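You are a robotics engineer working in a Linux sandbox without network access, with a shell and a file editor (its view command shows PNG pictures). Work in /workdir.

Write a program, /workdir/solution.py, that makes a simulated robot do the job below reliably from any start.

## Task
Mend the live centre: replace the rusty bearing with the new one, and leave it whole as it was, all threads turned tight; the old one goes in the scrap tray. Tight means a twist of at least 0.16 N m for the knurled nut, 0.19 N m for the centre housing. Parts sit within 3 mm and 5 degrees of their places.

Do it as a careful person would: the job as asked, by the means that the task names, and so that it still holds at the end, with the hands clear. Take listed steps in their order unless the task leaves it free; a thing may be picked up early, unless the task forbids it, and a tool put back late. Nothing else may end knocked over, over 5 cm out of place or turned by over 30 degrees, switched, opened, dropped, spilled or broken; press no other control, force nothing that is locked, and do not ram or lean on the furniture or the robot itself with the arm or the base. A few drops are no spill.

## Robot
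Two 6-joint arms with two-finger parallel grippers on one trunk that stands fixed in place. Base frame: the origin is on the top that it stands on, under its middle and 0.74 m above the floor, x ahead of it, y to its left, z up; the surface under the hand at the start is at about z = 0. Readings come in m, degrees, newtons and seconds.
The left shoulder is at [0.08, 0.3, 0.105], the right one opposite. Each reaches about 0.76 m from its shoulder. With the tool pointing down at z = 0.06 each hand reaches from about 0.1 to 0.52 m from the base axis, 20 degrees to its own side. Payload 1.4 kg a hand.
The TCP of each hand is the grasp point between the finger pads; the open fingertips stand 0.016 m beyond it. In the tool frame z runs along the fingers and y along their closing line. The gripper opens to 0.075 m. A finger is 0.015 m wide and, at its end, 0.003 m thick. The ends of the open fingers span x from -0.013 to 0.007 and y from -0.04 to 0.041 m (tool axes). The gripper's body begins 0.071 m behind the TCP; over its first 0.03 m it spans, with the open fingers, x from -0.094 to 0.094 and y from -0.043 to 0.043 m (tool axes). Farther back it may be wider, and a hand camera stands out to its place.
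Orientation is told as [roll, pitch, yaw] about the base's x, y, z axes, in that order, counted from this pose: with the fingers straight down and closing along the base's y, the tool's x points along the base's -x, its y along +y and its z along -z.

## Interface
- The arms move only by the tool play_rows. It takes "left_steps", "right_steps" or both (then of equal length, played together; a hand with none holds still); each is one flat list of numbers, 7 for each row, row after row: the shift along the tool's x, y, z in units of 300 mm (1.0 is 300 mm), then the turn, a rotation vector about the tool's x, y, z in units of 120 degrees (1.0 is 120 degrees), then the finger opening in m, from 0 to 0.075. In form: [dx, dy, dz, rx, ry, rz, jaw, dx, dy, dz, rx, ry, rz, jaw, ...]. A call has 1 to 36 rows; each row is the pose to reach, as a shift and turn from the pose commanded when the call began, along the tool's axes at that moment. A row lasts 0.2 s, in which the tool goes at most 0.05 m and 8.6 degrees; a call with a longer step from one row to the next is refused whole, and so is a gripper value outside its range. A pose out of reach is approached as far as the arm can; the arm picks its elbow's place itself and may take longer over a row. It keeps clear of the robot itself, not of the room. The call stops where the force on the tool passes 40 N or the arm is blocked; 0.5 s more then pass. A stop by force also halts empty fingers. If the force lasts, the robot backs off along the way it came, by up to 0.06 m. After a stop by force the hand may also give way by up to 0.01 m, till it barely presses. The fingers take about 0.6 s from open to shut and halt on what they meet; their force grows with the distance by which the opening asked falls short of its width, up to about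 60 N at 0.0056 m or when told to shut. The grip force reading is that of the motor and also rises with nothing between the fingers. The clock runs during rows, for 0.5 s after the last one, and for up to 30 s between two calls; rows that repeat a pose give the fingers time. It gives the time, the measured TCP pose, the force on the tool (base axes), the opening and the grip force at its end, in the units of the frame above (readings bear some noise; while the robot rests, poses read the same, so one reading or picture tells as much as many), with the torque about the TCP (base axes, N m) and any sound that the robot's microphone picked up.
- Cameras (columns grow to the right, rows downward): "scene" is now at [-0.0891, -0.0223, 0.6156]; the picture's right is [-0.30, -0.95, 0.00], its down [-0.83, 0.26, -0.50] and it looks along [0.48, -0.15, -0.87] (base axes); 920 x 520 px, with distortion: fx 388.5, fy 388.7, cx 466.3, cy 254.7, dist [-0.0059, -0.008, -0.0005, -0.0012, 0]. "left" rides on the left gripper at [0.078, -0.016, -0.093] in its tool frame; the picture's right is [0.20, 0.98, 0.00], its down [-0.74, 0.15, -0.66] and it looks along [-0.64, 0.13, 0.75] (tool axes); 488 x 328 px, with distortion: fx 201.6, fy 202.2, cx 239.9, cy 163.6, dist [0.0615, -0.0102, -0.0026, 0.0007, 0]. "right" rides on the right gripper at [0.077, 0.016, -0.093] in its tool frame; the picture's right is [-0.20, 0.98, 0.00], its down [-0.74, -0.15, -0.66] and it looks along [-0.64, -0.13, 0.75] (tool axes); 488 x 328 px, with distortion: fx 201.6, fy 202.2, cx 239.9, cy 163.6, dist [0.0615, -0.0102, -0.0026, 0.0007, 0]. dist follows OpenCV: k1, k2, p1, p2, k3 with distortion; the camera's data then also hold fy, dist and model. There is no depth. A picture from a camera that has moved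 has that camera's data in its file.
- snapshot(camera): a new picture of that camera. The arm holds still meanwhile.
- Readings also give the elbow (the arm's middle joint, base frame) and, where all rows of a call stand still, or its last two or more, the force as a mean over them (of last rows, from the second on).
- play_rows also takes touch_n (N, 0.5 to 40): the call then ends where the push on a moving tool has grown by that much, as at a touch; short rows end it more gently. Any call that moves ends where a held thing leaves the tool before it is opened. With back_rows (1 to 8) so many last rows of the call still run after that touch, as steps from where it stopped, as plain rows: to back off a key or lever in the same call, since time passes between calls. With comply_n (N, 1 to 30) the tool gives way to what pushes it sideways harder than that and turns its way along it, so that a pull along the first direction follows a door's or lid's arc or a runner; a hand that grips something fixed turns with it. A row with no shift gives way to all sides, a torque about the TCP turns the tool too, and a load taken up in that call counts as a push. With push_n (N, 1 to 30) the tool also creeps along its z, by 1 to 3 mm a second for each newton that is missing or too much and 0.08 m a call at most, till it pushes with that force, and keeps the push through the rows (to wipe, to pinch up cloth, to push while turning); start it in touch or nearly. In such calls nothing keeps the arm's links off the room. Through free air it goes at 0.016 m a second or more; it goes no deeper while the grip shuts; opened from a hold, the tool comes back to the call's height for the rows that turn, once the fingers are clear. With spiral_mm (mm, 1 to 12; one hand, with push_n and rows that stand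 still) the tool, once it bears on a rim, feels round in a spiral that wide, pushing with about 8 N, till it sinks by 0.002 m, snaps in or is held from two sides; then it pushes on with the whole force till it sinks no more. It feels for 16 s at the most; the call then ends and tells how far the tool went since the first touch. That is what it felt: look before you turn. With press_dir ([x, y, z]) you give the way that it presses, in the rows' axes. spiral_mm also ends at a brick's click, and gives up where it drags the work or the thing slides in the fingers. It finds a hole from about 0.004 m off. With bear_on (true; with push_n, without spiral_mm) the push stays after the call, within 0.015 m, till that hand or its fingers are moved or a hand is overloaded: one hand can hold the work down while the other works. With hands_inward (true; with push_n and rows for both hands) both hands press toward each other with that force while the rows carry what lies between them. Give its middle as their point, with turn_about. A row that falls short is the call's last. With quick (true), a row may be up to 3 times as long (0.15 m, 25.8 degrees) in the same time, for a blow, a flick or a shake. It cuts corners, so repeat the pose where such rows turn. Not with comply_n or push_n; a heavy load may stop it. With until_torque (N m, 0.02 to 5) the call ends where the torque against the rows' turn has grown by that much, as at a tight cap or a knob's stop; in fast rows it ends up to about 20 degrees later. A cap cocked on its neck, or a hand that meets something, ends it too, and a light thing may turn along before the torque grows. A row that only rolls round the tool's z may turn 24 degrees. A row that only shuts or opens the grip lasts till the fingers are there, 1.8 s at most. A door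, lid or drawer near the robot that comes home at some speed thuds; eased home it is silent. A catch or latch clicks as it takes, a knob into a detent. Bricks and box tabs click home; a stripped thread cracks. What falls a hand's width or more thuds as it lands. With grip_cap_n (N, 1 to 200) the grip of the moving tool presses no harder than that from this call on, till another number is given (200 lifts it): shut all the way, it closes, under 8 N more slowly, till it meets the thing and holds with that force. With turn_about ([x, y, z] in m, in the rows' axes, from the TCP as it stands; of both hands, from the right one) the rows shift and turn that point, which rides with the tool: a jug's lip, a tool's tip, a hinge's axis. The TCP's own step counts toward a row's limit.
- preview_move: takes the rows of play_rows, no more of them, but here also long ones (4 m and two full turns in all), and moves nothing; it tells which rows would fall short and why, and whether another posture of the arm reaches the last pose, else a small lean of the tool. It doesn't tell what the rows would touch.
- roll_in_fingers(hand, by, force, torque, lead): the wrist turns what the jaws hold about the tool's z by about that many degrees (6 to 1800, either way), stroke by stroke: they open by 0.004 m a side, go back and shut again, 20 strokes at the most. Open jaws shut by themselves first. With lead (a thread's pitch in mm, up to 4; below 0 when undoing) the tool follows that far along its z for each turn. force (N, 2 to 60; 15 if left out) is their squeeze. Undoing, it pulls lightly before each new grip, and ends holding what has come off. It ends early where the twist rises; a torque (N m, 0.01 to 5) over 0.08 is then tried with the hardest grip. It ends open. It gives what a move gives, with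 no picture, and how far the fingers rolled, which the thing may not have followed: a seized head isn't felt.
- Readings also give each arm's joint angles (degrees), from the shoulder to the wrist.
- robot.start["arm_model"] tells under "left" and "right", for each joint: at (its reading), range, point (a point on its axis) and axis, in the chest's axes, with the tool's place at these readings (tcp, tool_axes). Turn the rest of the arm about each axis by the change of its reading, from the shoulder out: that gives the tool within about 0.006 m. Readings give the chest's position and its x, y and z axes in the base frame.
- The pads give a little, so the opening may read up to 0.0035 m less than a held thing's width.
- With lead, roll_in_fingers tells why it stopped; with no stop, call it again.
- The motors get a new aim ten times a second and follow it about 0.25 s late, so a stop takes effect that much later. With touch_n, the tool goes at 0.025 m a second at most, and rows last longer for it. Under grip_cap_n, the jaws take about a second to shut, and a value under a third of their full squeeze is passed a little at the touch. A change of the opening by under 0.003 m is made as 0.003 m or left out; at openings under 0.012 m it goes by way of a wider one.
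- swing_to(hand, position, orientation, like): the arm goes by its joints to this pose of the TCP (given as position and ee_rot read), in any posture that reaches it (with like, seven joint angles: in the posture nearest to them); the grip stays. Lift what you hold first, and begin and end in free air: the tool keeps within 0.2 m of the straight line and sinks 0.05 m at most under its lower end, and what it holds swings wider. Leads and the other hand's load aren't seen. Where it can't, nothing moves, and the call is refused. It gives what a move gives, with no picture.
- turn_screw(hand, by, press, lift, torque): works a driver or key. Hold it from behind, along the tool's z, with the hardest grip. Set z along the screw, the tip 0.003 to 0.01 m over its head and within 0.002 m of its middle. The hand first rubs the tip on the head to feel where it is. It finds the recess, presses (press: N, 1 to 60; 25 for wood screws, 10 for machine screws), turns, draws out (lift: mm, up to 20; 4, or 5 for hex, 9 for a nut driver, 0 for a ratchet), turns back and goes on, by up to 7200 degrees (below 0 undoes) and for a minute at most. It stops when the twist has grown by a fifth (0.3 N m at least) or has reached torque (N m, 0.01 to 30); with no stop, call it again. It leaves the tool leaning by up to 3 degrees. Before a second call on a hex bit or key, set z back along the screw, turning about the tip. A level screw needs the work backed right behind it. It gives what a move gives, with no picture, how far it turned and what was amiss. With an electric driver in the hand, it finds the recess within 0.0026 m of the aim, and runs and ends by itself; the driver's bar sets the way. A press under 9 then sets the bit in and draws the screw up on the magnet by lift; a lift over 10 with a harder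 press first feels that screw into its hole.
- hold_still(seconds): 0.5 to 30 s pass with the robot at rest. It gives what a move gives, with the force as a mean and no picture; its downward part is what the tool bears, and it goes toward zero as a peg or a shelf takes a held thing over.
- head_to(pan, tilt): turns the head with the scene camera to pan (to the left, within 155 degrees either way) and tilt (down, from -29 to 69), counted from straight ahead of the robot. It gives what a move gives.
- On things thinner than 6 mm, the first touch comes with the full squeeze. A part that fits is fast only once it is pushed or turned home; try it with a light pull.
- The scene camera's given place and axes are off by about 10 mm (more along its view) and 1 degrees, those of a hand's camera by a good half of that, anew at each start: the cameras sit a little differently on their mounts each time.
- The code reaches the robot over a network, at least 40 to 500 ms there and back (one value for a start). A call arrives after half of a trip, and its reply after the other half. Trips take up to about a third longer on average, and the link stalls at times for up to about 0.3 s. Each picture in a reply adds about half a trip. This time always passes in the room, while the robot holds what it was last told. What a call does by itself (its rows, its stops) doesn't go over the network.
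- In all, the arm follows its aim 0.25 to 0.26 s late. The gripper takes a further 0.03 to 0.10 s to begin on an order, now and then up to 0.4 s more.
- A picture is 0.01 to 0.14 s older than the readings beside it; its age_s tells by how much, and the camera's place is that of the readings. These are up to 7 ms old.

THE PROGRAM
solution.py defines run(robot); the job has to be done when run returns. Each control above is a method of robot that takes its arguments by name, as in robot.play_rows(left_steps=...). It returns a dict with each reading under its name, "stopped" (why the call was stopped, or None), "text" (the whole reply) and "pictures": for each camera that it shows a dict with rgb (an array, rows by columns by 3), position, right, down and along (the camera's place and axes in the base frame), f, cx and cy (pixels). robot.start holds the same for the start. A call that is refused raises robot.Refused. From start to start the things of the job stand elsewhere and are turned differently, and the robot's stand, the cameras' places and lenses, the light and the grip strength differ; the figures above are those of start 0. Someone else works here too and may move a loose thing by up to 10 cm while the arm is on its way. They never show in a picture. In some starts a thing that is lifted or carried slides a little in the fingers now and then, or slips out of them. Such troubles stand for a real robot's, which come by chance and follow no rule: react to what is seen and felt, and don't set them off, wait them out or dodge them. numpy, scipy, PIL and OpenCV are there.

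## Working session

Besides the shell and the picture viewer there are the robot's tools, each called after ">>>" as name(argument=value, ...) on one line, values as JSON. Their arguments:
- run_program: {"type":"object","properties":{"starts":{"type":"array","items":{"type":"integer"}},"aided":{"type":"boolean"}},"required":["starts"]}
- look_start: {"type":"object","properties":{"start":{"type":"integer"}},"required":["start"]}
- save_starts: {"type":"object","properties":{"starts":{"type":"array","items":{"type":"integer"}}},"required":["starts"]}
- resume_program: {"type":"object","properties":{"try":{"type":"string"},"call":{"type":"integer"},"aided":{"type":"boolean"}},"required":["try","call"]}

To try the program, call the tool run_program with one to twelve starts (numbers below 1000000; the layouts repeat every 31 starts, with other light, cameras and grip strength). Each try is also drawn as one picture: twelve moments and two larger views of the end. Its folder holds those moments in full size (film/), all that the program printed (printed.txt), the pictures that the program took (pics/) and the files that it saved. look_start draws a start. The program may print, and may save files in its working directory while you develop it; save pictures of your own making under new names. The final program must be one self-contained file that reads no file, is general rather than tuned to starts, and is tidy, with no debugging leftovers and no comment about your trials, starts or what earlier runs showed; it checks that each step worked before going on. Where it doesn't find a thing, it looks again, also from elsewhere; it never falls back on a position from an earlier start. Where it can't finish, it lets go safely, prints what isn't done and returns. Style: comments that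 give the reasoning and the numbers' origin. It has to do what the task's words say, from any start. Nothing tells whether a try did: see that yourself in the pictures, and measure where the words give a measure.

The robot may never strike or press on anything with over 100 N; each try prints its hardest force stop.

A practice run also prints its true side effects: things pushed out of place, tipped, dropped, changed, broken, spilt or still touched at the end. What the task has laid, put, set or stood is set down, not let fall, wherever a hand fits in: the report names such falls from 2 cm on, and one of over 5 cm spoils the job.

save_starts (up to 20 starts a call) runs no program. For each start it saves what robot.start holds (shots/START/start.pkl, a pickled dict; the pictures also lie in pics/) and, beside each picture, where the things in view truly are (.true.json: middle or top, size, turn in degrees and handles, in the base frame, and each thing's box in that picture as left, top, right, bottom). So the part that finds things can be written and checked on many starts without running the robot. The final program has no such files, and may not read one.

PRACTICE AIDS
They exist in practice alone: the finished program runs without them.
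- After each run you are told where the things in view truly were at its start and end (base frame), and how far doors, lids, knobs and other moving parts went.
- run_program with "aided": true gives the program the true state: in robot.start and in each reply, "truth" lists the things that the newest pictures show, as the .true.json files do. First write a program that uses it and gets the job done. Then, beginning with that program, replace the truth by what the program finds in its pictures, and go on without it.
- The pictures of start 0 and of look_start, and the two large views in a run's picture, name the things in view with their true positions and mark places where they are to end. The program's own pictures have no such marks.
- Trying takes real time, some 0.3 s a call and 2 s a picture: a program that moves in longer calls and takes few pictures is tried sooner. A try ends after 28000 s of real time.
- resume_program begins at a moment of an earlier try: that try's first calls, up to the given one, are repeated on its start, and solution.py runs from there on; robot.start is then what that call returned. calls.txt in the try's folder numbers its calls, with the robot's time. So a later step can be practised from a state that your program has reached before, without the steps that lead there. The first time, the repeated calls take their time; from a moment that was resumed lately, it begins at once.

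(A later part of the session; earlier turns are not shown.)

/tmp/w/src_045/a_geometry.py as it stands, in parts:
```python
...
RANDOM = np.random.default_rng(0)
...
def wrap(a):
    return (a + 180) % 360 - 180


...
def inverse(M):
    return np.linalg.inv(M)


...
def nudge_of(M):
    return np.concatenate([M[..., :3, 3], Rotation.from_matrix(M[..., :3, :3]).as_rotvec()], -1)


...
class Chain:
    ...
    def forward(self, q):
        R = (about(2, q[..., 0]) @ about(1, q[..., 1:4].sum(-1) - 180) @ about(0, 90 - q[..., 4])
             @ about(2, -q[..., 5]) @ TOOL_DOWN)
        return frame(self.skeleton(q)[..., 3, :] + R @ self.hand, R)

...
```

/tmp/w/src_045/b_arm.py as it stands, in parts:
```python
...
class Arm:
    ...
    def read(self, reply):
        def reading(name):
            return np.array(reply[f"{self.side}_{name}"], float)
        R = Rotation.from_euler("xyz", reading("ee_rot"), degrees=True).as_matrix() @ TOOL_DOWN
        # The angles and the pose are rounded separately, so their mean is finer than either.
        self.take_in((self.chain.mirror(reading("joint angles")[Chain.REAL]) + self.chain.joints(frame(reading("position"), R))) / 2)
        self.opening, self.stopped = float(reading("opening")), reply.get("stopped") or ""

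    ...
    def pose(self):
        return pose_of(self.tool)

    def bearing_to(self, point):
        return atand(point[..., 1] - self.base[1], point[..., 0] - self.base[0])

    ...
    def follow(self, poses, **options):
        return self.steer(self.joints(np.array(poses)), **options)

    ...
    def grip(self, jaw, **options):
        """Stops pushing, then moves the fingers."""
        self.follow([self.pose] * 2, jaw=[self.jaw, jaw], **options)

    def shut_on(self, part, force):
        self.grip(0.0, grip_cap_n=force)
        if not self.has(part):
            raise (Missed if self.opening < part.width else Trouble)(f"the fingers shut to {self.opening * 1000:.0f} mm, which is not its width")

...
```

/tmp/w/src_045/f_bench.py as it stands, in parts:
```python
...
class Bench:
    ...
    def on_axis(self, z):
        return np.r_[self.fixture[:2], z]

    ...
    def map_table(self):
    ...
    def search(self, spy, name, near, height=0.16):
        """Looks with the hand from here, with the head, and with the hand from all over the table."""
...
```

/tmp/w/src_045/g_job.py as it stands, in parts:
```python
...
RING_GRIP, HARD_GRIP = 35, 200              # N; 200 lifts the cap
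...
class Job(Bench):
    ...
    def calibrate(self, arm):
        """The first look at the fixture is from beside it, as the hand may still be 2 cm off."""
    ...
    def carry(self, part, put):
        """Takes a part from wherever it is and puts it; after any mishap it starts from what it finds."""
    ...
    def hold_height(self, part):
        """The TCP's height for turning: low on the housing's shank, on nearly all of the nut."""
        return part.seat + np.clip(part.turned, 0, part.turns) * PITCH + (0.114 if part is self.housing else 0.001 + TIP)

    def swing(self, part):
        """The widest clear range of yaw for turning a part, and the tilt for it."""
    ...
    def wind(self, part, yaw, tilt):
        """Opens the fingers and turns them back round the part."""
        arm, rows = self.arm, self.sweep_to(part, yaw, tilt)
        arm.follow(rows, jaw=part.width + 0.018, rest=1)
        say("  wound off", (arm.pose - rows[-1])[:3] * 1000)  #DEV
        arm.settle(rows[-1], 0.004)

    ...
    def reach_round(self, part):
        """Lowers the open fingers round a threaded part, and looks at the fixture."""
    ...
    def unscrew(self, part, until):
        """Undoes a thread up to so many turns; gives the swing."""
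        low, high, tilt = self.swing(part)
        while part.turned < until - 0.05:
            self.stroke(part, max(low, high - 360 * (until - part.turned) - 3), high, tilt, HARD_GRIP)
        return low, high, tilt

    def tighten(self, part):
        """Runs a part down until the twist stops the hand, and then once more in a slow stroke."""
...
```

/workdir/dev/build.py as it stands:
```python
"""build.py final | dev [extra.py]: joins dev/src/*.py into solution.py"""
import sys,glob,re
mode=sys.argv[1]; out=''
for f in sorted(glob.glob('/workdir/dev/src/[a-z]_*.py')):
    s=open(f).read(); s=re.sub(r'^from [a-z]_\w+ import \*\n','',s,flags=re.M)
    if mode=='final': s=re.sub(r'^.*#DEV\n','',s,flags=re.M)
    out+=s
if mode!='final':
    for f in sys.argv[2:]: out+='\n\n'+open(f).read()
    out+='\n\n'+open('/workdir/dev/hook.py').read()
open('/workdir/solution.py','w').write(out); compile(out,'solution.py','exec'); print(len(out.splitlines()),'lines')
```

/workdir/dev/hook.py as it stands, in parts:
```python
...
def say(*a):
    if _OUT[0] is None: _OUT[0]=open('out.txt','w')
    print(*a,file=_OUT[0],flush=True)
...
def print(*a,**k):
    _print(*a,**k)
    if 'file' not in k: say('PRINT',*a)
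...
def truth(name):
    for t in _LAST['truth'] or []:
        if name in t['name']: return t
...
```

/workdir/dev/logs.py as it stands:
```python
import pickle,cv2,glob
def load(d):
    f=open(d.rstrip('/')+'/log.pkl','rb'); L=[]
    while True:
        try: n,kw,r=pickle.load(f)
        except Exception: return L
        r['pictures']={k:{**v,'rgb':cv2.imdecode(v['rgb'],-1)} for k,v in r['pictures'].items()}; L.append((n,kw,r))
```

```bash
cd /workdir; for d in runs/04[145]_start*; do echo "$(basename $d) nut $(grep -c 'nut did not go on' $d/out.txt) hous $(grep -c 'housing did not go on' $d/out.txt) rings $(grep 'did not go on' $d/out.txt | grep -vc 'nut\|housing') slips $(grep -c 'slipped out' $d/out.txt) $(tail -1 $d/out.txt)"; done
```

```text
041_start35 nut 1 hous 0 rings 0 slips 0 END sim 741.8 calls 450 real 827 cpu 26
041_start61 nut 0 hous 0 rings 0 slips 0 END sim 825.8 calls 497 real 942 cpu 38
041_start66 nut 0 hous 0 rings 0 slips 0 END sim 826.6 calls 471 real 886 cpu 30
041_start69 nut 1 hous 0 rings 1 slips 0 END sim 742.1 calls 451 real 851 cpu 25
041_start77 nut 0 hous 0 rings 0 slips 0 END sim 720.8 calls 432 real 850 cpu 24
041_start81 nut 0 hous 0 rings 0 slips 3 END sim 493.3 calls 303 real 572 cpu 21
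044_start35 nut 0 hous 0 rings 0 slips 0 END sim 771.2 calls 468 real 862 cpu 29
044_start37 nut 1 hous 0 rings 0 slips 0 END sim 727.6 calls 445 real 836 cpu 29
044_start50 nut 0 hous 0 rings 0 slips 0 END sim 862.0 calls 452 real 911 cpu 27
044_start59 nut 1 hous 0 rings 0 slips 0 END sim 777.7 calls 474 real 863 cpu 29
044_start61 nut 1 hous 0 rings 0 slips 0 END sim 771.5 calls 460 real 869 cpu 30
044_start68 nut 0 hous 0 rings 0 slips 2 END sim 753.8 calls 458 real 843 cpu 29
044_start72 nut 0 hous 0 rings 1 slips 2 END sim 991.2 calls 649 real 1115 cpu 108
044_start75 nut 3 hous 0 rings 4 slips 0 END sim 835.3 calls 477 real 933 cpu 29
044_start81 nut 0 hous 0 rings 0 slips 1 END sim 771.5 calls 465 real 876 cpu 28
044_start92 nut 0 hous 0 rings 1 slips 0 END sim 762.7 calls 464 real 847 cpu 29
044_start97 nut 0 hous 0 rings 1 slips 0 END sim 999.4 calls 487 real 1023 cpu 32
044_start99 nut 0 hous 0 rings 0 slips 0 END sim 699.6 calls 424 real 779 cpu 27
045_start105 nut 0 hous 0 rings 0 slips 0 END sim 730.5 calls 439 real 883 cpu 35
045_start106 nut 6 hous 0 rings 4 slips 1 END sim 835.7 calls 517 real 1003 cpu 36
045_start107 nut 0 hous 0 rings 0 slips 0 END sim 815.2 calls 459 real 931 cpu 35
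045_start108 nut 0 hous 0 rings 0 slips 0 END sim 782.9 calls 439 real 964 cpu 34
045_start109 nut 0 hous 0 rings 0 slips 0 END sim 817.2 calls 441 real 986 cpu 35
045_start110 nut 1 hous 0 rings 0 slips 0 END sim 835.9 calls 453 real 1002 cpu 34
045_start111 nut 0 hous 0 rings 0 slips 0 END sim 880.9 calls 441 real 1005 cpu 36
045_start112 nut 0 hous 0 rings 1 slips 0 END sim 764.9 calls 445 real 907 cpu 35
045_start113 nut 1 hous 0 rings 0 slips 0 END sim 713.7 calls 438 real 877 cpu 34
045_start114 nut 0 hous 0 rings 0 slips 0 END sim 936.9 calls 466 real 1036 cpu 41
045_start115 nut 1 hous 0 rings 0 slips 0 END sim 903.6 calls 460 real 995 cpu 33
045_start72 nut 0 hous 0 rings 0 slips 1 END sim 840.8 calls 526 real 1045 cpu 39
```

View /workdir/runs/045_start106/film.png

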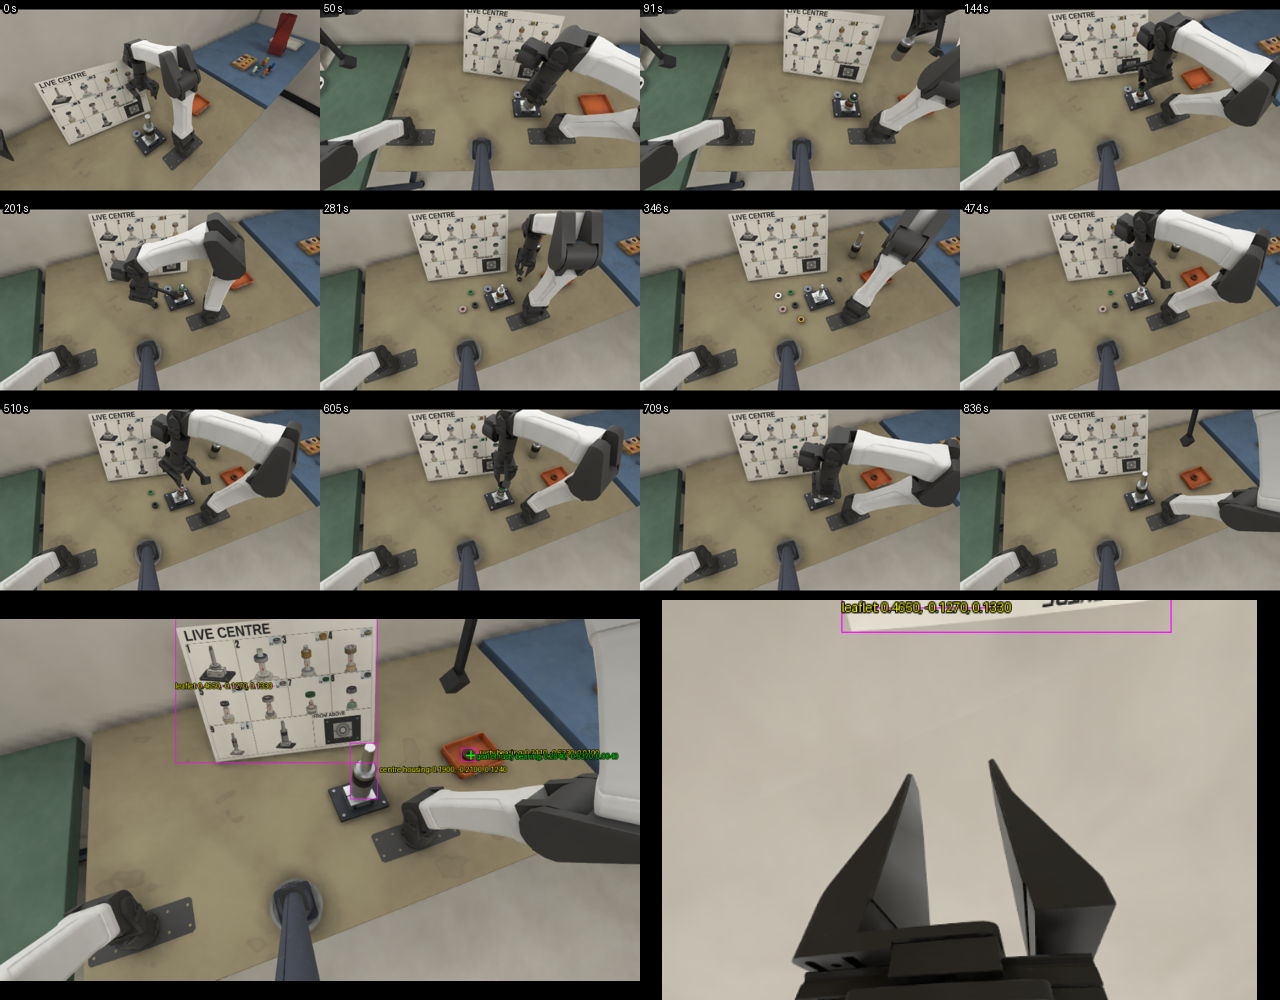

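```bash
cd /workdir; cat > /tmp/w/tq.py <<'EOF'
import sys,glob,re
for d in sorted(sum((glob.glob(a) for a in sys.argv[1:]),[])):
    L=open(d+'/out.txt').read().split('\n'); out=[]; cur=[]
    for i,l in enumerate(L):
        if 'torque grew' in l and l.startswith('    #'):
            tz=float(re.search(r'Tz=(\S+)',l).group(1)); nx=L[i+1] if 'stroke' in L[i+1] else L[i+2]
            m=re.search(r'stroke turned (\S+) by (\S+)',nx)
            cur.append(f"{tz:+.2f}@{m.group(1) if m else '?'}/{m.group(2) if m else '?'}")
        if 'is tight' in l: out.append(' '.join(cur)); cur=[]
    snd=[l for l in L if re.search('crack|thud',l)]
    print(d.split('/')[-1].ljust(14),' | '.join(o.ljust(50) for o in out), len(snd))
EOF
python3 /tmp/w/tq.py 'runs/04[45]_start*'
```

```text
044_start35    -0.28@0.29/-135 +0.11@0.22/-26                     | -0.37@0.35/-117 -0.05@0.35/-2                      0
044_start37    -0.30@0.29/-136 -0.30@0.26/-15 -0.03@0.20/-25      | -0.29@0.34/-86 -0.23@0.34/-5                       0
044_start50    -0.27@0.27/-144 +0.02@0.23/-17                     | -0.39@0.36/-94 -0.07@0.34/-12                      0
044_start59    -0.26@0.26/-192 +0.02@0.24/-9                      | -0.38@0.41/-8 -0.11@0.37/-15                       0
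044_start61    -0.32@0.22/-198 +0.01@0.19/-14                     | -0.34@0.40/-41 -0.06@0.36/-18                      0
044_start68    -0.22@0.30/-133 +0.03@0.27/-14                     | -0.28@0.34/-35 -0.15@0.34/-2                       0
044_start72    -0.19@0.41/-100 -0.09@0.41/-3                      0
044_start75    -0.26@0.25/-156 -0.03@0.21/-16                     | -0.28@0.34/-140 -0.30@0.34/-3                      0
044_start81    -0.30@0.29/-136 +0.05@0.25/-17                     | -0.41@0.39/-67 -0.09@0.38/-4                       0
044_start92    -0.27@0.28/-173 +0.07@0.23/-22                     | -0.14@0.41/-132 -0.13@0.41/-2                      0
044_start97    -0.26@0.26/-144 -0.03@0.24/-9                      | -0.35@0.36/-104 -0.17@0.36/-4                      0
044_start99    -0.28@0.30/-138 -0.03@0.29/-8                      | -0.38@0.35/-88 -0.15@0.35/-2                       0
045_start105   -0.27@0.27/-146 -0.08@0.21/-24                     | -0.36@0.36/-15 -0.19@0.33/-15                      0
045_start106   -0.21@0.12/-201 -0.16@0.12/-5                      | -0.34@0.35/-135 -0.19@0.35/-3                      0
045_start107   -0.25@0.25/-194 -0.06@0.20/-21                     | -0.29@0.34/-112 -0.21@0.33/-4                      0
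045_start108   -0.24@0.30/-135 +0.06@0.27/-13                     | -0.38@0.38/-177 -0.18@0.37/-6                      0
045_start109   -0.29@0.27/-186 -0.02@0.26/-7                      | -0.37@0.36/-102 -0.20@0.36/-3                      0
045_start110   -0.23@0.29/-135 +0.06@0.22/-27                     | -0.32@0.36/-46 -0.16@0.32/-17                      0
045_start111   -0.17@0.29/-220 -0.19@0.29/-2                      | -0.38@0.31/-140 -0.25@0.31/-4                      0
045_start112   -0.28@0.29/-140 -0.06@0.24/-24                     | -0.40@0.39/-146 -0.08@0.38/-4                      0
045_start113   -0.26@0.28/-143 -0.09@0.24/-17                     | -0.34@0.35/-68 -0.15@0.34/-6                       0
045_start114   -0.23@0.28/-178 -0.15@0.27/-6                      | -0.29@0.32/-111 -0.20@0.32/-6                      0
045_start115   -0.32@0.30/-215 +0.06@0.29/-8                      | -0.33@0.40/-50 -0.25@0.40/-4                       0
045_start72    -0.30@0.38/-107 +0.06@0.38/-1                      | -0.41@0.43/-89 -0.04@0.41/-9                       0
```

```bash
cd /workdir; ls dev /workdir; ls runs | sed 's/_start.*//' | sort | uniq -c | tr '\n' ' '; grep -il "crack" runs/*/out.txt runs/*/printed.txt 2>/dev/null | head; grep -l "until_torque" dev/x*.py
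```

```text
/workdir:
dev
pics
runs
shots
solution.py
start0

dev:
__pycache__
aims.py
arm3.py
build.py
dry.py
dset.py
e1.py
e10.py
e2.py
e3.py
e4.py
e5.py
e6.py
e7.py
e8.py
e9.py
ed.py
fing.py
fit_body.py
fit_body2.py
fit_err.py
fixcal.py
hook.py
inject.py
kin.py
kin2.py
lib0.py
lib1.py
lib2.py
logs.py
m1.py
mkset.py
mont.py
replay.py
src
vis0.py
vis1.py
viz.py
x1.py
x10.py
x11.py
x12.py
x13.py
x2.py
x3.py
x4.py
x5.py
x6.py
x7.py
x8.py
x9.py
      1 003       1 004       1 005       6 006       1 007       1 008       1 009       1 010       4 011       2 012       1 013       1 014       1 015       1 016      12 017       2 018      10 019       9 020       1 021       1 022       2 023      12 024       2 025       6 026       1 027       2 028       6 029      12 030      12 031      12 032       1 033       1 034       2 035       2 036      12 037       1 038       2 039       8 040       6 041       2 042       4 043      12 044      12 045 
```

```bash
cd /workdir; grep -l "until_torque" dev/*.py; for f in dev/x{1,2,3,4,5,6,7,8,9,10,11,12}.py; do echo "--- $f"; head -12 $f | cut -c1-160; done 2>/dev/null | head -150
```

```text
dev/dry.py
--- dev/x1.py
def run(robot):
    for side in('left','right'):
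        a=Arm(robot,side); p=a.pose; b=a.bearing_to(p)
        up=np.r_[p[:2],0.3,p[3:]]; st=np.r_[a.base+.22*np.array([cosd(b),sind(b)]),.41,b,65]
        up[4]=180-a.joints(up)[1:4].sum(); lift=np.linspace(p,up*[1,1,1,1,0],6)[1:]
        a.follow(np.r_[lift,np.linspace(up,st,4)[1:]],rest=1)
    robot.head_to(pan=0,tilt=66); robot.snapshot(camera='scene')
--- dev/x2.py
def run(robot):
    job=Job(robot); job.map_table()
--- dev/x3.py
def run(robot):
    job=Job(robot); job.map_table(); arm=job.arms[1]
    robot.head_to(pan=-12,tilt=35); robot.snapshot(camera='scene')
    q=arm.chain.joints(tool_frame(np.r_[arm.base+0.36*about(2,55)[:2,0],0.40,55,90.]))
    arm.play(np.linspace(arm.aim,q,10)[1:],0.075)
    for jaw in (0.075,0.05,0.025):
        for j6 in ((-110,-75,-55,-30,0,35,70,110) if jaw==0.05 else (-55,35)):
            q2=q.copy(); q2[5]=j6
            arm.play(np.r_[np.linspace(arm.aim,q2,6)[1:],[q2]*3],jaw); robot.snapshot(camera='scene')
--- dev/x4.py
import re
def run(robot):
    job=Job(robot); arm=job.arms[1]; arm.anchor(); rng=np.random.default_rng(1); D=[]
    M0=arm.chain.forward(arm.aim)
    for k in range(260):
        yaw,tilt,z=rng.uniform(-115,115),rng.choice([0,0,0,-30,-20,-10,10,20,35]),rng.choice([0.017,0.017,0.045,0.07,0.1,0.135,0.16]); b=rng.uniform(-10,10)
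        P=np.array([np.r_[arm.base+r*about(2,b)[:2,0],z,b+yaw*f,tilt*f] for r,f in ((0.27,0),(0.26,1),(0.06,1))])
        rows=nudge_of(inverse(M0)@tool_frame(P)); rows=np.c_[rows[:,:3]/0.3,rows[:,3:]/np.radians(120),[0.05]*3]
        t=robot.preview_move(right_steps=rows.ravel().tolist())['text']
        m=re.findall(r'row (\d+): ([^;]*); short by ([\d.]+) m',t); D.append((P[2],b,m))
    _pk.dump(D,open('pre.pkl','wb'))
--- dev/x5.py
def _x5(robot):
    job=Job(robot); job.map_table(); arm=job.arm; job.calibrate(arm)
    foot=job.on_axis(PLATE_TOP)
    for ahead,tilts,yaws in [((-0.065,0,0.175),(0,10,20),range(-120,-59,10)),((-0.13,0,0.2),(0,10,20,-10),range(-120,-59,10)),((-0.13,0,0.2),(0,10,20,-10),range
        ahead=np.array(ahead)
        try:
            y,t,room=stances(arm,foot[None],ahead,job.blocks(arm),tilts=tilts,yaws=np.array(yaws),give=10)
            if room<0.018: continue
            job.go(arm,placing(foot,ahead,y,t),rest=1); job.look(arm)
        except Trouble as e: say('skip',e)
    for p in (job.new.spot,job.tray[:3]):
        try:
--- dev/x6.py
import re
def run(robot):
    job=Job(robot); job.map_table(); arm=job.arms[1]; rng=np.random.default_rng(int(job.fixture[1]*1e5)%1000); D=[]
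    arm.line(np.r_[0.3,-0.3,0.25,0,20],rest=1)
    M0=arm.chain.forward(arm.aim)
    for k in range(330):
        kind='ABC'[k%3]; yaw,tilt=rng.uniform(-110,110),rng.choice([0,0,0,0,-20,-10,10,20])
        if kind=='A':
            z=rng.choice([0.017,0.017,0.045,0.06,0.08]); b=rng.uniform(25,75) if rng.random()<.5 else -rng.uniform(25,130); a=arm.base+0.27*about(2,b)[:2,0]; e=
        elif kind=='B':
            z=rng.choice([0.017,0.017,0.045,0.07]); e=np.array([0.06,rng.uniform(0.2,0.24)]); a=e+0.2*about(2,rng.uniform(-65,-30))[:2,0]
        else:
--- dev/x7.py
def run(robot):
    job=Job(robot); job.map_table(); arm=job.arm; job.calibrate(arm)
    arm.error=np.zeros(11)
    spot=np.array([0.029,-0.181,0]); out=[]
    job.go(arm,np.array([0.10,-0.12,0.12,50,-5]),jaw=0.045,rest=2)
    M0=arm.chain.forward(arm.aim)
    def ok(p,jaw):
        poses=np.array([np.r_[p[:3]+[0.01,0.05,0.05],p[3:]],p])
        rows=nudge_of(inverse(M0)@tool_frame(poses)); rows=np.c_[rows[:,:3]/.3,rows[:,3:]/np.radians(120),[jaw]*2]
        r=robot.robot.preview_move(right_steps=rows.ravel().tolist()); t=r['text']
        return ('short' not in t), t
    for jaw in (0.045,):
--- dev/x8.py
def feel(arm, push, width, rows=1):
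    ends = arm.chain.forward(arm.joints(np.array([arm.pose, moved(arm.pose, -0.02*UP)])))
    down = arm.chain.forward(arm.aim)[:3,:3].T @ (ends[1,:3,3]-ends[0,:3,3])
    reply = arm.robot.play_rows(**{arm.side+'_steps': ([0]*6+[float(arm.jaw)])*rows}, push_n=push, spiral_mm=width, press_dir=(down/norm(down)).tolist())
    arm.read(reply)
    say('  FEEL bottom at', ((arm.tool@arm.grasp)[:3,3]-np.r_[JOB.fixture[:2],0])*1000, reply['stopped'])
    arm.anchor()
def tests(job, part, offs, push=4, width=4):
    global JOB; JOB=job
    arm=job.arm; top=SHAFT_TOP+0.001
    tilt = level_tilt(arm) if abs(level_tilt(arm)) > 2 else 0
    yaw, tilt = job.stance(arm, [job.on_axis(part.seat), job.on_axis(top + 0.008)], arm.grasp[:3, 3], ["shaft"], tilts=(tilt,), give=4)
--- dev/x9.py
def run(robot):
    job=Job(robot); job.map_table(); job.calibrate(job.arm); arm=job.arm
    def cycle(part,n):
        for k in range(n):
            say('--- CYCLE',part.name,k)
            job.carry(part,job.park)
            job.take_up_housing() if part is job.housing else job.take_up(part,arm)
            for j in range(2):
                job.mount(arm,part)
                if part.mounted and j==0: job.take_off(part)
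                if not arm.held: break
    cycle(job.housing,1); job.carry(job.housing,job.park)
--- dev/x10.py
import re
def run(robot):
    arm=Arm(robot,'right'); arm.error=arm.error*0; arm.anchor(); OPEN=0.03 if robot.start["truth"][0]["centre"][1]<0 else 0.05; arm.play(np.array([arm.aim]*2),O
    rng=np.random.default_rng(int(abs(robot.start['right_position'][0])*1e5)+1); t0=_time.time(); 
    def P(b,r,z,yaw,tilt): return np.r_[arm.base+r*about(2,b)[:2,0],z,b+yaw,tilt]
    def ok(ps):
        q=arm.chain.joints(tool_frame(ps)); return ((q>arm.chain.limits[0]+2)&(q<arm.chain.limits[1]-2)).all(-1), self_clearance(arm,q)
    b0=float(arm.bearing_to(arm.pose))
    while _time.time()-t0<330:
        kind=rng.choice(list('FFFGMMPP')); yaw,tilt=rng.uniform(-112,112),rng.choice([0,0,rng.uniform(-35,35),rng.uniform(-35,35)])
        z=rng.choice([0.016,0.016,rng.uniform(0.016,0.08),rng.uniform(0.016,0.08)])
        if kind=='F':
--- dev/x11.py
import re
def run(robot):
    arm=Arm(robot,'right'); arm.error=arm.error*0; arm.anchor(); OPEN=0.0; arm.play(np.array([arm.aim]*2),OPEN); M0=arm.chain.forward(arm.aim); D=[]
    rng=np.random.default_rng(int(abs(robot.start['right_position'][0])*1e5)+1); t0=_time.time(); 
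    def P(b,r,z,yaw,tilt): return np.r_[arm.base+r*about(2,b)[:2,0],z,b+yaw,tilt]
    def ok(ps):
        q=arm.chain.joints(tool_frame(ps)); return ((q>arm.chain.limits[0]+2)&(q<arm.chain.limits[1]-2)).all(-1), self_clearance(arm,q)
    b0=float(arm.bearing_to(arm.pose))
    while _time.time()-t0<280:
        kind=rng.choice(list('FFFGMMMP')); yaw,tilt=rng.uniform(-112,112),rng.choice([0,rng.uniform(-35,45),rng.uniform(-35,45)])
        z=rng.choice([0.016,0.016,rng.uniform(0.016,0.05)])
        if kind=='F':
--- dev/x12.py
KEY={'knurled nut':'nut','green seal':'seal','red bearing':'red','distance ring':'distance','thrust race':'thrust','brass spacer':'brass','centre housing':'hous
def true_of(part): return truth(KEY.get(part.name,part.name))
def upset(job,arm,part,kind,rng):
    """puts the held part into an odd pose"""
    global TILTS
    say('INJECT',part.name,kind)
    if kind=='lie':
        for _ in range(40):
            spots,strain=job.free_spots([arm],0.09); spot=spots[rng.integers(len(spots))]
            try:
                yaw,tilt=job.stance(arm,spot+np.outer([0.002,0.06],UP),arm.grasp[:3,3],tilts=(level_tilt(arm),),yaws=np.array([rng.uniform(-50,50)]))
                d=about(2,yaw)[:,0]*rng.choice([1,-1]); ends=spot+np.outer([0.05,0.1,0.15],d)
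```

```bash
cd /workdir; n=$(grep -n "centre housing: mount" runs/045_start72/out.txt | tail -1 | cut -d: -f1); sed -n "$n,\$p" runs/045_start72/out.txt | tail -32 | cut -c1-230; python3 - <<'EOF'
import sys; sys.path[:0]=['/workdir/dev']
from logs import load
L=load('/workdir/runs/045_start72')
for i,(n,kw,r) in enumerate(L):
    if i>len(L)-22 and r.get('truth'):
        for t in r['truth']:
            if 'housing' in t['name']: print(i,n,t)
EOF
```

```text
    #508 t=811.0 play_ r n=8 p=[151.5, -180.0, 155.6] e=[4.7, -10.4, 100.5] F=[-1.9, -0.9, -2.2] Tz=-0.03 o=0.0418 g=0.0 
  wound off [-0.18 -0.01 -2.73]
    #509 t=812.7 play_ r n=3 p=[150.2, -180.0, 156.9] e=[3.6, -11.0, 100.8] F=[1.8, -0.6, 4.6] Tz=0.11 o=0.0231 g=44.3 
    #510 t=814.5 play_ r n=6 p=[154.5, -178.7, 157.3] e=[-5.7, -13.7, 5.4] F=[2.2, -4.5, -1.6] Tz=0.07 o=0.0231 g=44.5 
  stroke turned 0.93 by -98 
    #511 t=816.9 play_ r n=8 p=[151.5, -179.4, 155.2] e=[4.6, -10.2, 100.3] F=[-2.9, 0.0, -2.0] Tz=-0.02 o=0.0421 g=0.1 
  wound off [-0.66  0.58 -2.93]
    #512 t=818.6 play_ r n=3 p=[150.0, -177.9, 155.6] e=[3.4, -10.8, 100.9] F=[4.0, 0.8, 5.3] Tz=0.08 o=0.0229 g=44.5 
    #513 t=820.4 play_ r n=6 p=[156.5, -178.7, 156.1] e=[-5.9, -14.0, 5.2] F=[1.6, -4.3, -1.4] Tz=0.09 o=0.0231 g=45.9 
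  stroke turned 0.67 by -98 
    #514 t=822.8 play_ r n=8 p=[151.7, -179.0, 154.5] e=[4.8, -10.3, 100.4] F=[-0.8, -0.9, -1.6] Tz=-0.05 o=0.0421 g=0.0 
  wound off [-0.1   0.93 -3.27]
    #515 t=824.5 play_ r n=3 p=[150.1, -177.8, 155.2] e=[3.6, -10.6, 100.6] F=[1.0, 0.4, 3.6] Tz=0.01 o=0.0228 g=44.1 
    #516 t=826.8 play_ r n=6 p=[155.0, -178.0, 155.3] e=[-5.6, -12.3, 14.1] F=[-0.3, 0.3, -4.1] Tz=-0.41 o=0.0231 g=45.7 ['stopped in row 6 (right hand): the torque grew by the amount asked; the commanded pose is now the measured 
  stroke turned 0.43 by -89 stopped in row 6 (right hand): the torque grew by the amount asked; the commanded pose is now the measured one
    #517 t=827.6 swing r n=0 p=[155.9, -178.1, 155.6] e=[-5.7, -12.3, 15.2] F=[0.0, -2.4, -1.0] Tz=0.12 o=0.0229 g=44.6 
    #518 t=829.6 play_ r n=6 p=[150.6, -180.9, 154.9] e=[1.4, -8.7, 70.9] F=[-1.6, 0.9, -1.7] Tz=-0.08 o=0.042 g=0.1 
  wound off [-1.36 -2.13 -1.84]
    #519 t=831.3 play_ r n=3 p=[150.6, -180.7, 155.4] e=[0.6, -9.3, 71.2] F=[3.6, 0.6, 2.8] Tz=0.07 o=0.0231 g=43.1 
    #520 t=833.5 play_ r n=15 p=[150.6, -180.5, 155.8] e=[-0.4, -9.0, 62.0] F=[0.2, -0.1, 0.6] Tz=-0.04 o=0.0231 g=43.4 ['stopped in row 5 (right hand): the torque grew by the amount asked; the commanded pose is now the measured o
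  stroke turned 0.41 by -9 stopped in row 5 (right hand): the torque grew by the amount asked; the commanded pose is now the measured one
    #521 t=834.3 swing r n=0 p=[150.7, -180.5, 155.8] e=[-0.5, -9.0, 62.0] F=[-0.2, 0.7, -0.2] Tz=0.01 o=0.0231 g=43.5 
    #522 t=835.7 play_ r n=3 p=[150.5, -180.5, 155.8] e=[-0.2, -8.9, 61.8] F=[-0.9, 0.0, 0.3] Tz=-0.02 o=0.0501 g=0.1 
  swing [ 68. -55.  45.  16.]
    #523 t=836.7 play_ r n=2 p=[152.7, -177.7, 156.9] e=[-0.7, -11.1, 57.1] F=[-0.1, 1.5, 2.2] Tz=0.06 o=0.0501 g=0.0 
    #524 snapshot right
  fixture [0.97: o0.97 c0.97 t0.51]  [ -0.24  -0.05   0.08  -4.97  -1.84  -2.93 -19.53  -0.73   2.05   0.29  -0.72] shift [ 1.18 -0.82  0.15 -0.19  0.02]
    #525 t=838.4 play_ r n=5 p=[150.4, -177.0, 228.2] e=[0.1, -22.9, 58.2] F=[1.8, -1.3, -1.6] Tz=0.06 o=0.0501 g=0.1 
PRINT The centre housing is tight.
    #526 t=840.8 play_ r n=8 p=[288.4, -245.6, 384.9] e=[3.9, -58.1, 8.1] F=[-0.9, 1.0, -2.3] Tz=0.0 o=0.0391 g=0.1 
PRINT The live centre is mended.
END sim 840.8 calls 526 real 1045 cpu 39
506 play_rows {'name': 'centre housing', 'centre': [0.14, -0.16, 0.126], 'size': [0.047, 0.047, 0.156], 'yaw': -154.0, 'tilt': 0, 'foot_top_z': [0.048, 0.204]}
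507 play_rows {'name': 'centre housing', 'centre': [0.14, -0.16, 0.125], 'size': [0.047, 0.047, 0.156], 'yaw': 108.0, 'tilt': 0, 'foot_top_z': [0.047, 0.203]}
508 play_rows {'name': 'centre housing', 'centre': [0.14, -0.16, 0.125], 'size': [0.047, 0.047, 0.156], 'yaw': 107.0, 'tilt': 0, 'foot_top_z': [0.047, 0.203]}
509 play_rows {'name': 'centre housing', 'centre': [0.14, -0.16, 0.125], 'size': [0.047, 0.047, 0.156], 'yaw': 107.0, 'tilt': 0, 'foot_top_z': [0.047, 0.203]}
510 play_rows {'name': 'centre housing', 'centre': [0.14, -0.16, 0.125], 'size': [0.047, 0.047, 0.156], 'yaw': 9.0, 'tilt': 0, 'foot_top_z': [0.047, 0.203]}
511 play_rows {'name': 'centre housing', 'centre': [0.14, -0.16, 0.125], 'size': [0.047, 0.047, 0.156], 'yaw': 8.0, 'tilt': 0, 'foot_top_z': [0.047, 0.203]}
512 play_rows {'name': 'centre housing', 'centre': [0.14, -0.16, 0.125], 'size': [0.047, 0.047, 0.156], 'yaw': 8.0, 'tilt': 0, 'foot_top_z': [0.047, 0.203]}
513 play_rows {'name': 'centre housing', 'centre': [0.14, -0.16, 0.125], 'size': [0.047, 0.047, 0.156], 'yaw': -92.0, 'tilt': 0, 'foot_top_z': [0.046, 0.203]}
514 play_rows {'name': 'centre housing', 'centre': [0.14, -0.16, 0.125], 'size': [0.047, 0.047, 0.156], 'yaw': -93.0, 'tilt': 0, 'foot_top_z': [0.047, 0.203]}
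515 play_rows {'name': 'centre housing', 'centre': [0.14, -0.16, 0.125], 'size': [0.047, 0.047, 0.156], 'yaw': -93.0, 'tilt': 0, 'foot_top_z': [0.046, 0.203]}
516 play_rows {'name': 'centre housing', 'centre': [0.14, -0.16, 0.124], 'size': [0.047, 0.047, 0.156], 'yaw': -177.0, 'tilt': 0, 'foot_top_z': [0.046, 0.202]}
517 swing_to {'name': 'centre housing', 'centre': [0.14, -0.16, 0.124], 'size': [0.047, 0.047, 0.156], 'yaw': -176.0, 'tilt': 0, 'foot_top_z': [0.046, 0.202]}
518 play_rows {'name': 'centre housing', 'centre': [0.14, -0.16, 0.124], 'size': [0.047, 0.047, 0.156], 'yaw': -176.0, 'tilt': 0, 'foot_top_z': [0.046, 0.202]}
519 play_rows {'name': 'centre housing', 'centre': [0.14, -0.16, 0.124], 'size': [0.047, 0.047, 0.156], 'yaw': -176.0, 'tilt': 0, 'foot_top_z': [0.046, 0.202]}
520 play_rows {'name': 'centre housing', 'centre': [0.14, -0.16, 0.124], 'size': [0.047, 0.047, 0.156], 'yaw': 176.0, 'tilt': 0, 'foot_top_z': [0.046, 0.202]}
521 swing_to {'name': 'centre housing', 'centre': [0.14, -0.16, 0.124], 'size': [0.047, 0.047, 0.156], 'yaw': 176.0, 'tilt': 0, 'foot_top_z': [0.046, 0.202]}
522 play_rows {'name': 'centre housing', 'centre': [0.14, -0.16, 0.124], 'size': [0.047, 0.047, 0.156], 'yaw': 176.0, 'tilt': 0, 'foot_top_z': [0.046, 0.202]}
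523 play_rows {'name': 'centre housing', 'centre': [0.14, -0.16, 0.124], 'size': [0.047, 0.047, 0.156], 'yaw': 176.0, 'tilt': 0, 'foot_top_z': [0.046, 0.202]}
524 snapshot {'name': 'centre housing', 'centre': [0.14, -0.16, 0.124], 'size': [0.047, 0.047, 0.156], 'yaw': 176.0, 'tilt': 0, 'foot_top_z': [0.046, 0.202]}
525 play_rows {'name': 'centre housing', 'centre': [0.14, -0.16, 0.124], 'size': [0.047, 0.047, 0.156], 'yaw': 176.0, 'tilt': 0, 'foot_top_z': [0.046, 0.202]}
526 play_rows {'name': 'centre housing', 'centre': [0.14, -0.16, 0.124], 'size': [0.047, 0.047, 0.156], 'yaw': 176.0, 'tilt': 0, 'foot_top_z': [0.046, 0.202]}
```

```bash
cd /workdir; cat > dev/x14.py <<'EOF'
def run(robot):
    job=Job(robot); job.map_table(); job.calibrate(job.arm); arm=job.arm
    def step(d,key,tag):
        aim=arm.aim.copy(); aim[5]+=d
        M=arm.chain.forward(arm.aim); rows=nudge_of(inverse(M)@arm.chain.forward(np.array([aim]*3)))
        rows=np.c_[rows[:,:3]/0.3,rows[:,3:]/np.radians(120),[arm.jaw]*3]
        r=robot.play_rows(**{arm.side+'_steps':rows.ravel().tolist()}); arm.aim=aim; arm.read(r)
        t=truth(key)
        say('CURVE',tag,d,'Tz',r[arm.side+'_ft_torque'][2],'lead',round(aim[5]-arm.q[5],2),'handyaw',round(arm.pose[3],1),'true',t and t['yaw'], r['stopped'] or '', [l for l in r['text'].split('\n') if 'sound' in l or 'crack' in l])
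    def curve(part,key):
        job.reach_round(part); low,high,tilt=job.swing(part)
        job.wind(part,60,tilt)
        for k in range(4): step(4,key,'free')
        for k in range(4): step(-4,key,'free')
        arm.shut_on(part,HARD_GRIP)
        for k in range(14): step(-3,key,'undo')
        for k in range(40): step(4,key,'do')
        arm.grip(0.05); job.wind(part,60,tilt); arm.shut_on(part,HARD_GRIP)
        for k in range(16): step(4,key,'do2')
        for k in range(16): step(-4,key,'undo2')
        arm.grip(0.05)
    curve(job.housing,'housing')
    job.housing.turned=-0.4
    job.carry(job.housing,job.park)
    curve(job.nut,'nut')
EOF
python3 dev/build.py dev dev/x14.py
```

```text
2189 lines
```

>>> run_program(starts=[2,16], aided=true)

```text
start 2: the program crashed; ended at 108 s after 81 calls; force stops 0; side effects: none; picture: runs/046_start2/film.png
truly, at the start (base frame, m): new bearing middle [0.187, 0.076, 0.006], turned 82.0 degrees; centre housing middle [0.19, -0.11, 0.124], turned -90.0 degrees; scrap top [0.2, -0.44, 0.004], turned -88.0 degrees; scrap tray middle [0.2, -0.44, 0.013], turned -88.0 degrees; leaflet middle [0.391, -0.203, 0.133], turned -94.0 degrees
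truly, at the end (base frame, m): new bearing middle [0.187, 0.076, 0.006], turned 82.0 degrees; centre housing middle [0.19, -0.11, 0.124], turned -90.0 degrees; leaflet middle [0.391, -0.203, 0.133], turned -94.0 degrees; scrap tray middle [0.2, -0.44, 0.013], turned -88.0 degrees
Traceback (most recent call last):
  File "solution.py", line 2187, in run
    try: _run(Logged(robot))
         ~~~~^^^^^^^^^^^^^^^
  File "solution.py", line 2120, in run
    curve(job.housing,'housing')
    ~~~~~^^^^^^^^^^^^^^^^^^^^^^^
  File "solution.py", line 2116, in curve
    arm.grip(0.05); job.wind(part,60,tilt); arm.shut_on(part,HARD_GRIP)
                                            ~~~~~~~~~~~^^^^^^^^^^^^^^^^
  File "solution.py", line 390, in shut_on
    raise (Missed if self.opening < part.width else Trouble)(f"the fingers shut to {self.opening * 1000:.0f} mm, which is not its width")
<run_path>.Missed: the fingers shut to 0 mm, which is not its width

start 16: the program crashed; ended at 108 s after 81 calls; force stops 0; side effects: none; picture: runs/046_start16/film.png
truly, at the start (base frame, m): new bearing middle [0.227, 0.175, 0.006], turned -84.0 degrees; centre housing middle [0.19, -0.06, 0.124], turned -90.0 degrees; leaflet middle [0.38, 0.065, 0.133], turned -90.0 degrees; scrap tray middle [0.2, -0.39, 0.013], turned -88.0 degrees
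truly, at the end (base frame, m): new bearing middle [0.227, 0.175, 0.006], turned -84.0 degrees; centre housing middle [0.19, -0.06, 0.124], turned -89.0 degrees; leaflet middle [0.38, 0.065, 0.133], turned -90.0 degrees; scrap tray middle [0.2, -0.39, 0.013], turned -88.0 degrees
Traceback (most recent call last):
  File "solution.py", line 2187, in run
    try: _run(Logged(robot))
         ~~~~^^^^^^^^^^^^^^^
  File "solution.py", line 2120, in run
    curve(job.housing,'housing')
    ~~~~~^^^^^^^^^^^^^^^^^^^^^^^
  File "solution.py", line 2116, in curve
    arm.grip(0.05); job.wind(part,60,tilt); arm.shut_on(part,HARD_GRIP)
                                            ~~~~~~~~~~~^^^^^^^^^^^^^^^^
  File "solution.py", line 390, in shut_on
    raise (Missed if self.opening < part.width else Trouble)(f"the fingers shut to {self.opening * 1000:.0f} mm, which is not its width")
<run_path>.Missed: the fingers shut to 0 mm, which is not its width
```

```bash
cd /workdir; grep "CURVE\|PRINT" runs/046_start2/out.txt | cut -c1-150 | head -70; grep "#" runs/046_start2/out.txt | sed -n '8,22p' | cut -c1-200
```

```text
CURVE free 4 Tz 0.02 lead 1.2 handyaw 114.0 true -90.0  []
CURVE free 4 Tz 0.04 lead 1.36 handyaw 110.1 true -90.0  []
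CURVE free 4 Tz 0.03 lead 0.92 handyaw 105.7 true -90.0  []
CURVE free 4 Tz 0.03 lead 1.46 handyaw 102.2 true -90.0  []
CURVE free -4 Tz -0.04 lead -1.35 handyaw 103.7 true -90.0  []
CURVE free -4 Tz -0.04 lead -1.39 handyaw 107.6 true -90.0  []
CURVE free -4 Tz -0.02 lead -1.17 handyaw 111.9 true -90.0  []
CURVE free -4 Tz -0.06 lead -1.32 handyaw 115.7 true -90.0  []
CURVE undo -3 Tz -0.44 lead -3.32 handyaw 116.5 true -90.0  []
CURVE undo -3 Tz -0.34 lead -3.73 handyaw 119.0 true -90.0  []
CURVE undo -3 Tz -0.36 lead -3.9 handyaw 121.9 true -90.0  []
CURVE undo -3 Tz -0.39 lead -4.51 handyaw 124.2 true -89.0  []
CURVE undo -3 Tz -0.42 lead -4.97 handyaw 126.7 true -87.0  []
CURVE undo -3 Tz -0.43 lead -5.5 handyaw 129.3 true -85.0  []
CURVE undo -3 Tz -0.36 lead -5.24 handyaw 132.5 true -82.0  []
CURVE undo -3 Tz -0.31 lead -5.25 handyaw 135.5 true -79.0  []
CURVE undo -3 Tz -0.29 lead -5.28 handyaw 138.5 true -76.0  []
CURVE undo -3 Tz -0.23 lead -4.88 handyaw 141.9 true -73.0  []
CURVE undo -3 Tz -0.22 lead -5.93 handyaw 143.8 true -71.0  []
CURVE undo -3 Tz -0.2 lead -6.92 handyaw 146.0 true -69.0  []
CURVE undo -3 Tz -0.07 lead -6.7 handyaw 149.2 true -65.0  []
CURVE undo -3 Tz -0.07 lead -6.55 handyaw 152.2 true -60.0  []
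CURVE do 4 Tz 0.12 lead -2.75 handyaw 152.0 true -60.0  []
CURVE do 4 Tz 0.12 lead -1.44 handyaw 149.3 true -64.0  []
CURVE do 4 Tz 0.13 lead 0.05 handyaw 146.7 true -67.0  []
CURVE do 4 Tz 0.2 lead 1.04 handyaw 143.7 true -70.0  []
CURVE do 4 Tz 0.27 lead 1.36 handyaw 140.0 true -74.0  []
CURVE do 4 Tz 0.3 lead 1.69 handyaw 136.4 true -77.0  []
CURVE do 4 Tz 0.37 lead 2.38 handyaw 133.1 true -80.0  []
CURVE do 4 Tz 0.4 lead 2.77 handyaw 129.5 true -84.0  []
CURVE do 4 Tz 0.39 lead 2.89 handyaw 125.7 true -87.0  []
CURVE do 4 Tz 0.59 lead 3.62 handyaw 122.4 true -90.0  []
CURVE do 4 Tz 0.72 lead 5.19 handyaw 119.9 true -90.0  []
CURVE do 4 Tz 0.59 lead 5.51 handyaw 116.2 true -90.0  []
CURVE do 4 Tz 0.46 lead 4.7 handyaw 111.4 true -90.0  []
CURVE do 4 Tz 0.41 lead 4.69 handyaw 107.3 true -90.0  []
CURVE do 4 Tz 0.41 lead 5.14 handyaw 103.6 true -90.0  []
CURVE do 4 Tz 0.59 lead 6.41 handyaw 100.6 true -90.0  []
CURVE do 4 Tz 0.75 lead 7.67 handyaw 97.9 true -90.0  []
CURVE do 4 Tz 0.58 lead 7.38 handyaw 93.3 true -90.0  []
CURVE do 4 Tz 0.5 lead 6.99 handyaw 88.6 true -90.0  []
CURVE do 4 Tz 0.42 lead 6.9 handyaw 83.9 true -90.0  []
CURVE do 4 Tz 0.58 lead 8.63 handyaw 81.3 true -90.0  []
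CURVE do 4 Tz 0.72 lead 9.97 handyaw 78.3 true -90.0  []
CURVE do 4 Tz 0.54 lead 9.3 handyaw 72.7 true -90.0  []
CURVE do 4 Tz 0.0 lead 3.96 handyaw 64.5 true -90.0 stopped in row 3 (right hand): the held thing left the tool; the commanded pose is now the measure
CURVE do 4 Tz 0.06 lead 5.42 handyaw 62.0 true -90.0  []
CURVE do 4 Tz 0.02 lead 5.25 handyaw 57.8 true -90.0  []
CURVE do 4 Tz 0.01 lead 5.11 handyaw 53.7 true -90.0  []
CURVE do 4 Tz 0.05 lead 5.25 handyaw 49.9 true -90.0  []
CURVE do 4 Tz 0.03 lead 5.12 handyaw 45.9 true -90.0  []
CURVE do 4 Tz 0.04 lead 5.08 handyaw 41.9 true -90.0  []
CURVE do 4 Tz 0.04 lead 5.07 handyaw 38.0 true -90.0  []
CURVE do 4 Tz 0.04 lead 5.07 handyaw 34.1 true -90.0  []
CURVE do 4 Tz 0.01 lead 5.31 handyaw 30.2 true -90.0  []
CURVE do 4 Tz 0.01 lead 4.96 handyaw 26.1 true -90.0  []
CURVE do 4 Tz 0.09 lead 5.16 handyaw 22.2 true -90.0  []
CURVE do 4 Tz 0.06 lead 5.49 handyaw 18.5 true -90.0  []
CURVE do 4 Tz 0.04 lead 5.2 handyaw 14.3 true -90.0  []
CURVE do 4 Tz 0.05 lead 4.99 handyaw 10.3 true -90.0  []
CURVE do 4 Tz -0.02 lead 5.29 handyaw 6.5 true -90.0  []
CURVE do 4 Tz 0.05 lead 5.07 handyaw 2.4 true -90.0  []
    #8 snapshot right
    #9 t=16.7 play_ r n=6 p=[197.4, -108.6, 233.6] e=[-0.2, -17.7, 54.4] F=[-1.9, -1.3, -2.5] Tz=-0.04 o=0.055 g=0.1 
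    #10 t=18.6 play_ r n=6 p=[193.5, -111.9, 157.4] e=[-0.8, -0.1, 55.9] F=[0.1, 1.1, 2.6] Tz=-0.05 o=0.055 g=0.0 
    #11 snapshot right
    #12 t=20.8 play_ r n=6 p=[193.2, -112.8, 160.8] e=[0.0, 0.9, 114.8] F=[1.5, 2.9, 1.0] Tz=-0.07 o=0.042 g=0.0 
    #13 t=22.0 play_ r n=3 p=[192.1, -113.5, 160.6] e=[-0.1, 1.0, 113.2] F=[1.1, 2.0, 1.2] Tz=0.02 o=0.042 g=0.1 
    #14 t=23.2 play_ r n=3 p=[188.9, -115.3, 160.7] e=[-0.2, 0.9, 109.3] F=[1.9, 2.7, 1.2] Tz=0.04 o=0.042 g=0.0 
    #15 t=24.4 play_ r n=3 p=[185.7, -116.3, 160.6] e=[-0.2, 0.9, 104.9] F=[1.4, 2.3, 1.5] Tz=0.03 o=0.042 g=0.1 
    #16 t=25.5 play_ r n=3 p=[184.6, -117.1, 160.5] e=[-0.8, 1.1, 101.4] F=[1.9, 3.0, 1.3] Tz=0.03 o=0.0421 g=0.3 
    #17 t=26.7 play_ r n=3 p=[185.1, -117.1, 160.6] e=[-0.7, 1.2, 103.1] F=[1.5, 1.4, 0.5] Tz=-0.04 o=0.042 g=0.0 
    #18 t=27.9 play_ r n=3 p=[188.0, -116.3, 160.7] e=[-0.7, 1.3, 107.1] F=[1.1, 2.8, 1.8] Tz=-0.04 o=0.042 g=0.1 
    #19 t=29.1 play_ r n=3 p=[191.1, -115.3, 160.7] e=[-0.6, 1.3, 111.3] F=[0.8, 1.7, 0.4] Tz=-0.02 o=0.042 g=0.1 
    #20 t=30.3 play_ r n=3 p=[193.7, -114.3, 160.9] e=[-0.4, 1.4, 115.1] F=[0.2, 1.5, -0.5] Tz=-0.06 o=0.042 g=0.0 
    #21 t=31.7 play_ r n=3 p=[194.4, -114.4, 160.6] e=[-0.2, 1.3, 115.1] F=[-2.4, -2.3, -0.1] Tz=0.04 o=0.0229 g=59.0 
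    #22 t=32.9 play_ r n=3 p=[194.5, -114.1, 160.5] e=[-0.1, 1.3, 115.7] F=[-2.3, -2.2, 0.7] Tz=-0.44 o=0.0229 g=58.5 
```

```bash
cd /workdir; cat > dev/x14.py <<'EOF'
def run(robot):
    job=Job(robot); job.map_table(); job.calibrate(job.arm); arm=job.arm; last={}
    read0=arm.read
    def read(r): last['r']=r; read0(r)
    arm.read=read
    def ty(key):
        t=truth(key); return t['yaw'] if t else np.nan
    def steps(part,key,tag,yaws,tilt):
        for y in yaws:
            arm.follow([np.r_[job.on_axis(job.hold_height(part)),arm.bearing_to(job.fixture)+y,tilt]],rest=1)
            say('CURVE',key,tag,'Tz',last['r'][arm.side+'_ft_torque'][2],'hand',round(float(wrap(arm.pose[3]-arm.bearing_to(job.fixture))),1),'true',ty(key),arm.stopped[:40])
    def test(part,key):
        job.reach_round(part); low,high,tilt=job.swing(part); mid=(low+high)/2; t0=ty(key)
        job.wind(part,mid-20,tilt); arm.shut_on(part,HARD_GRIP)
        steps(part,key,'undo',mid-20+np.arange(4,45,4),tilt); steps(part,key,'do',mid+24-np.arange(4,53,4),tilt); arm.grip(0.05)
        for k in range(6):
            job.reach_round(part); part.turned=0; job.unscrew(part,RANDOM.uniform(0.3,0.9)); arm.grip(0.05)
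            job.tighten(part); t1=ty(key)
            say('RESULT',key,'tilt',tilt,'short of the start by',wrap(t1-t0))
    test(job.housing,'housing')
    job.carry(job.housing,job.park)
    test(job.nut,'nut')
EOF
python3 dev/build.py dev dev/x14.py
```

```text
2186 lines
```

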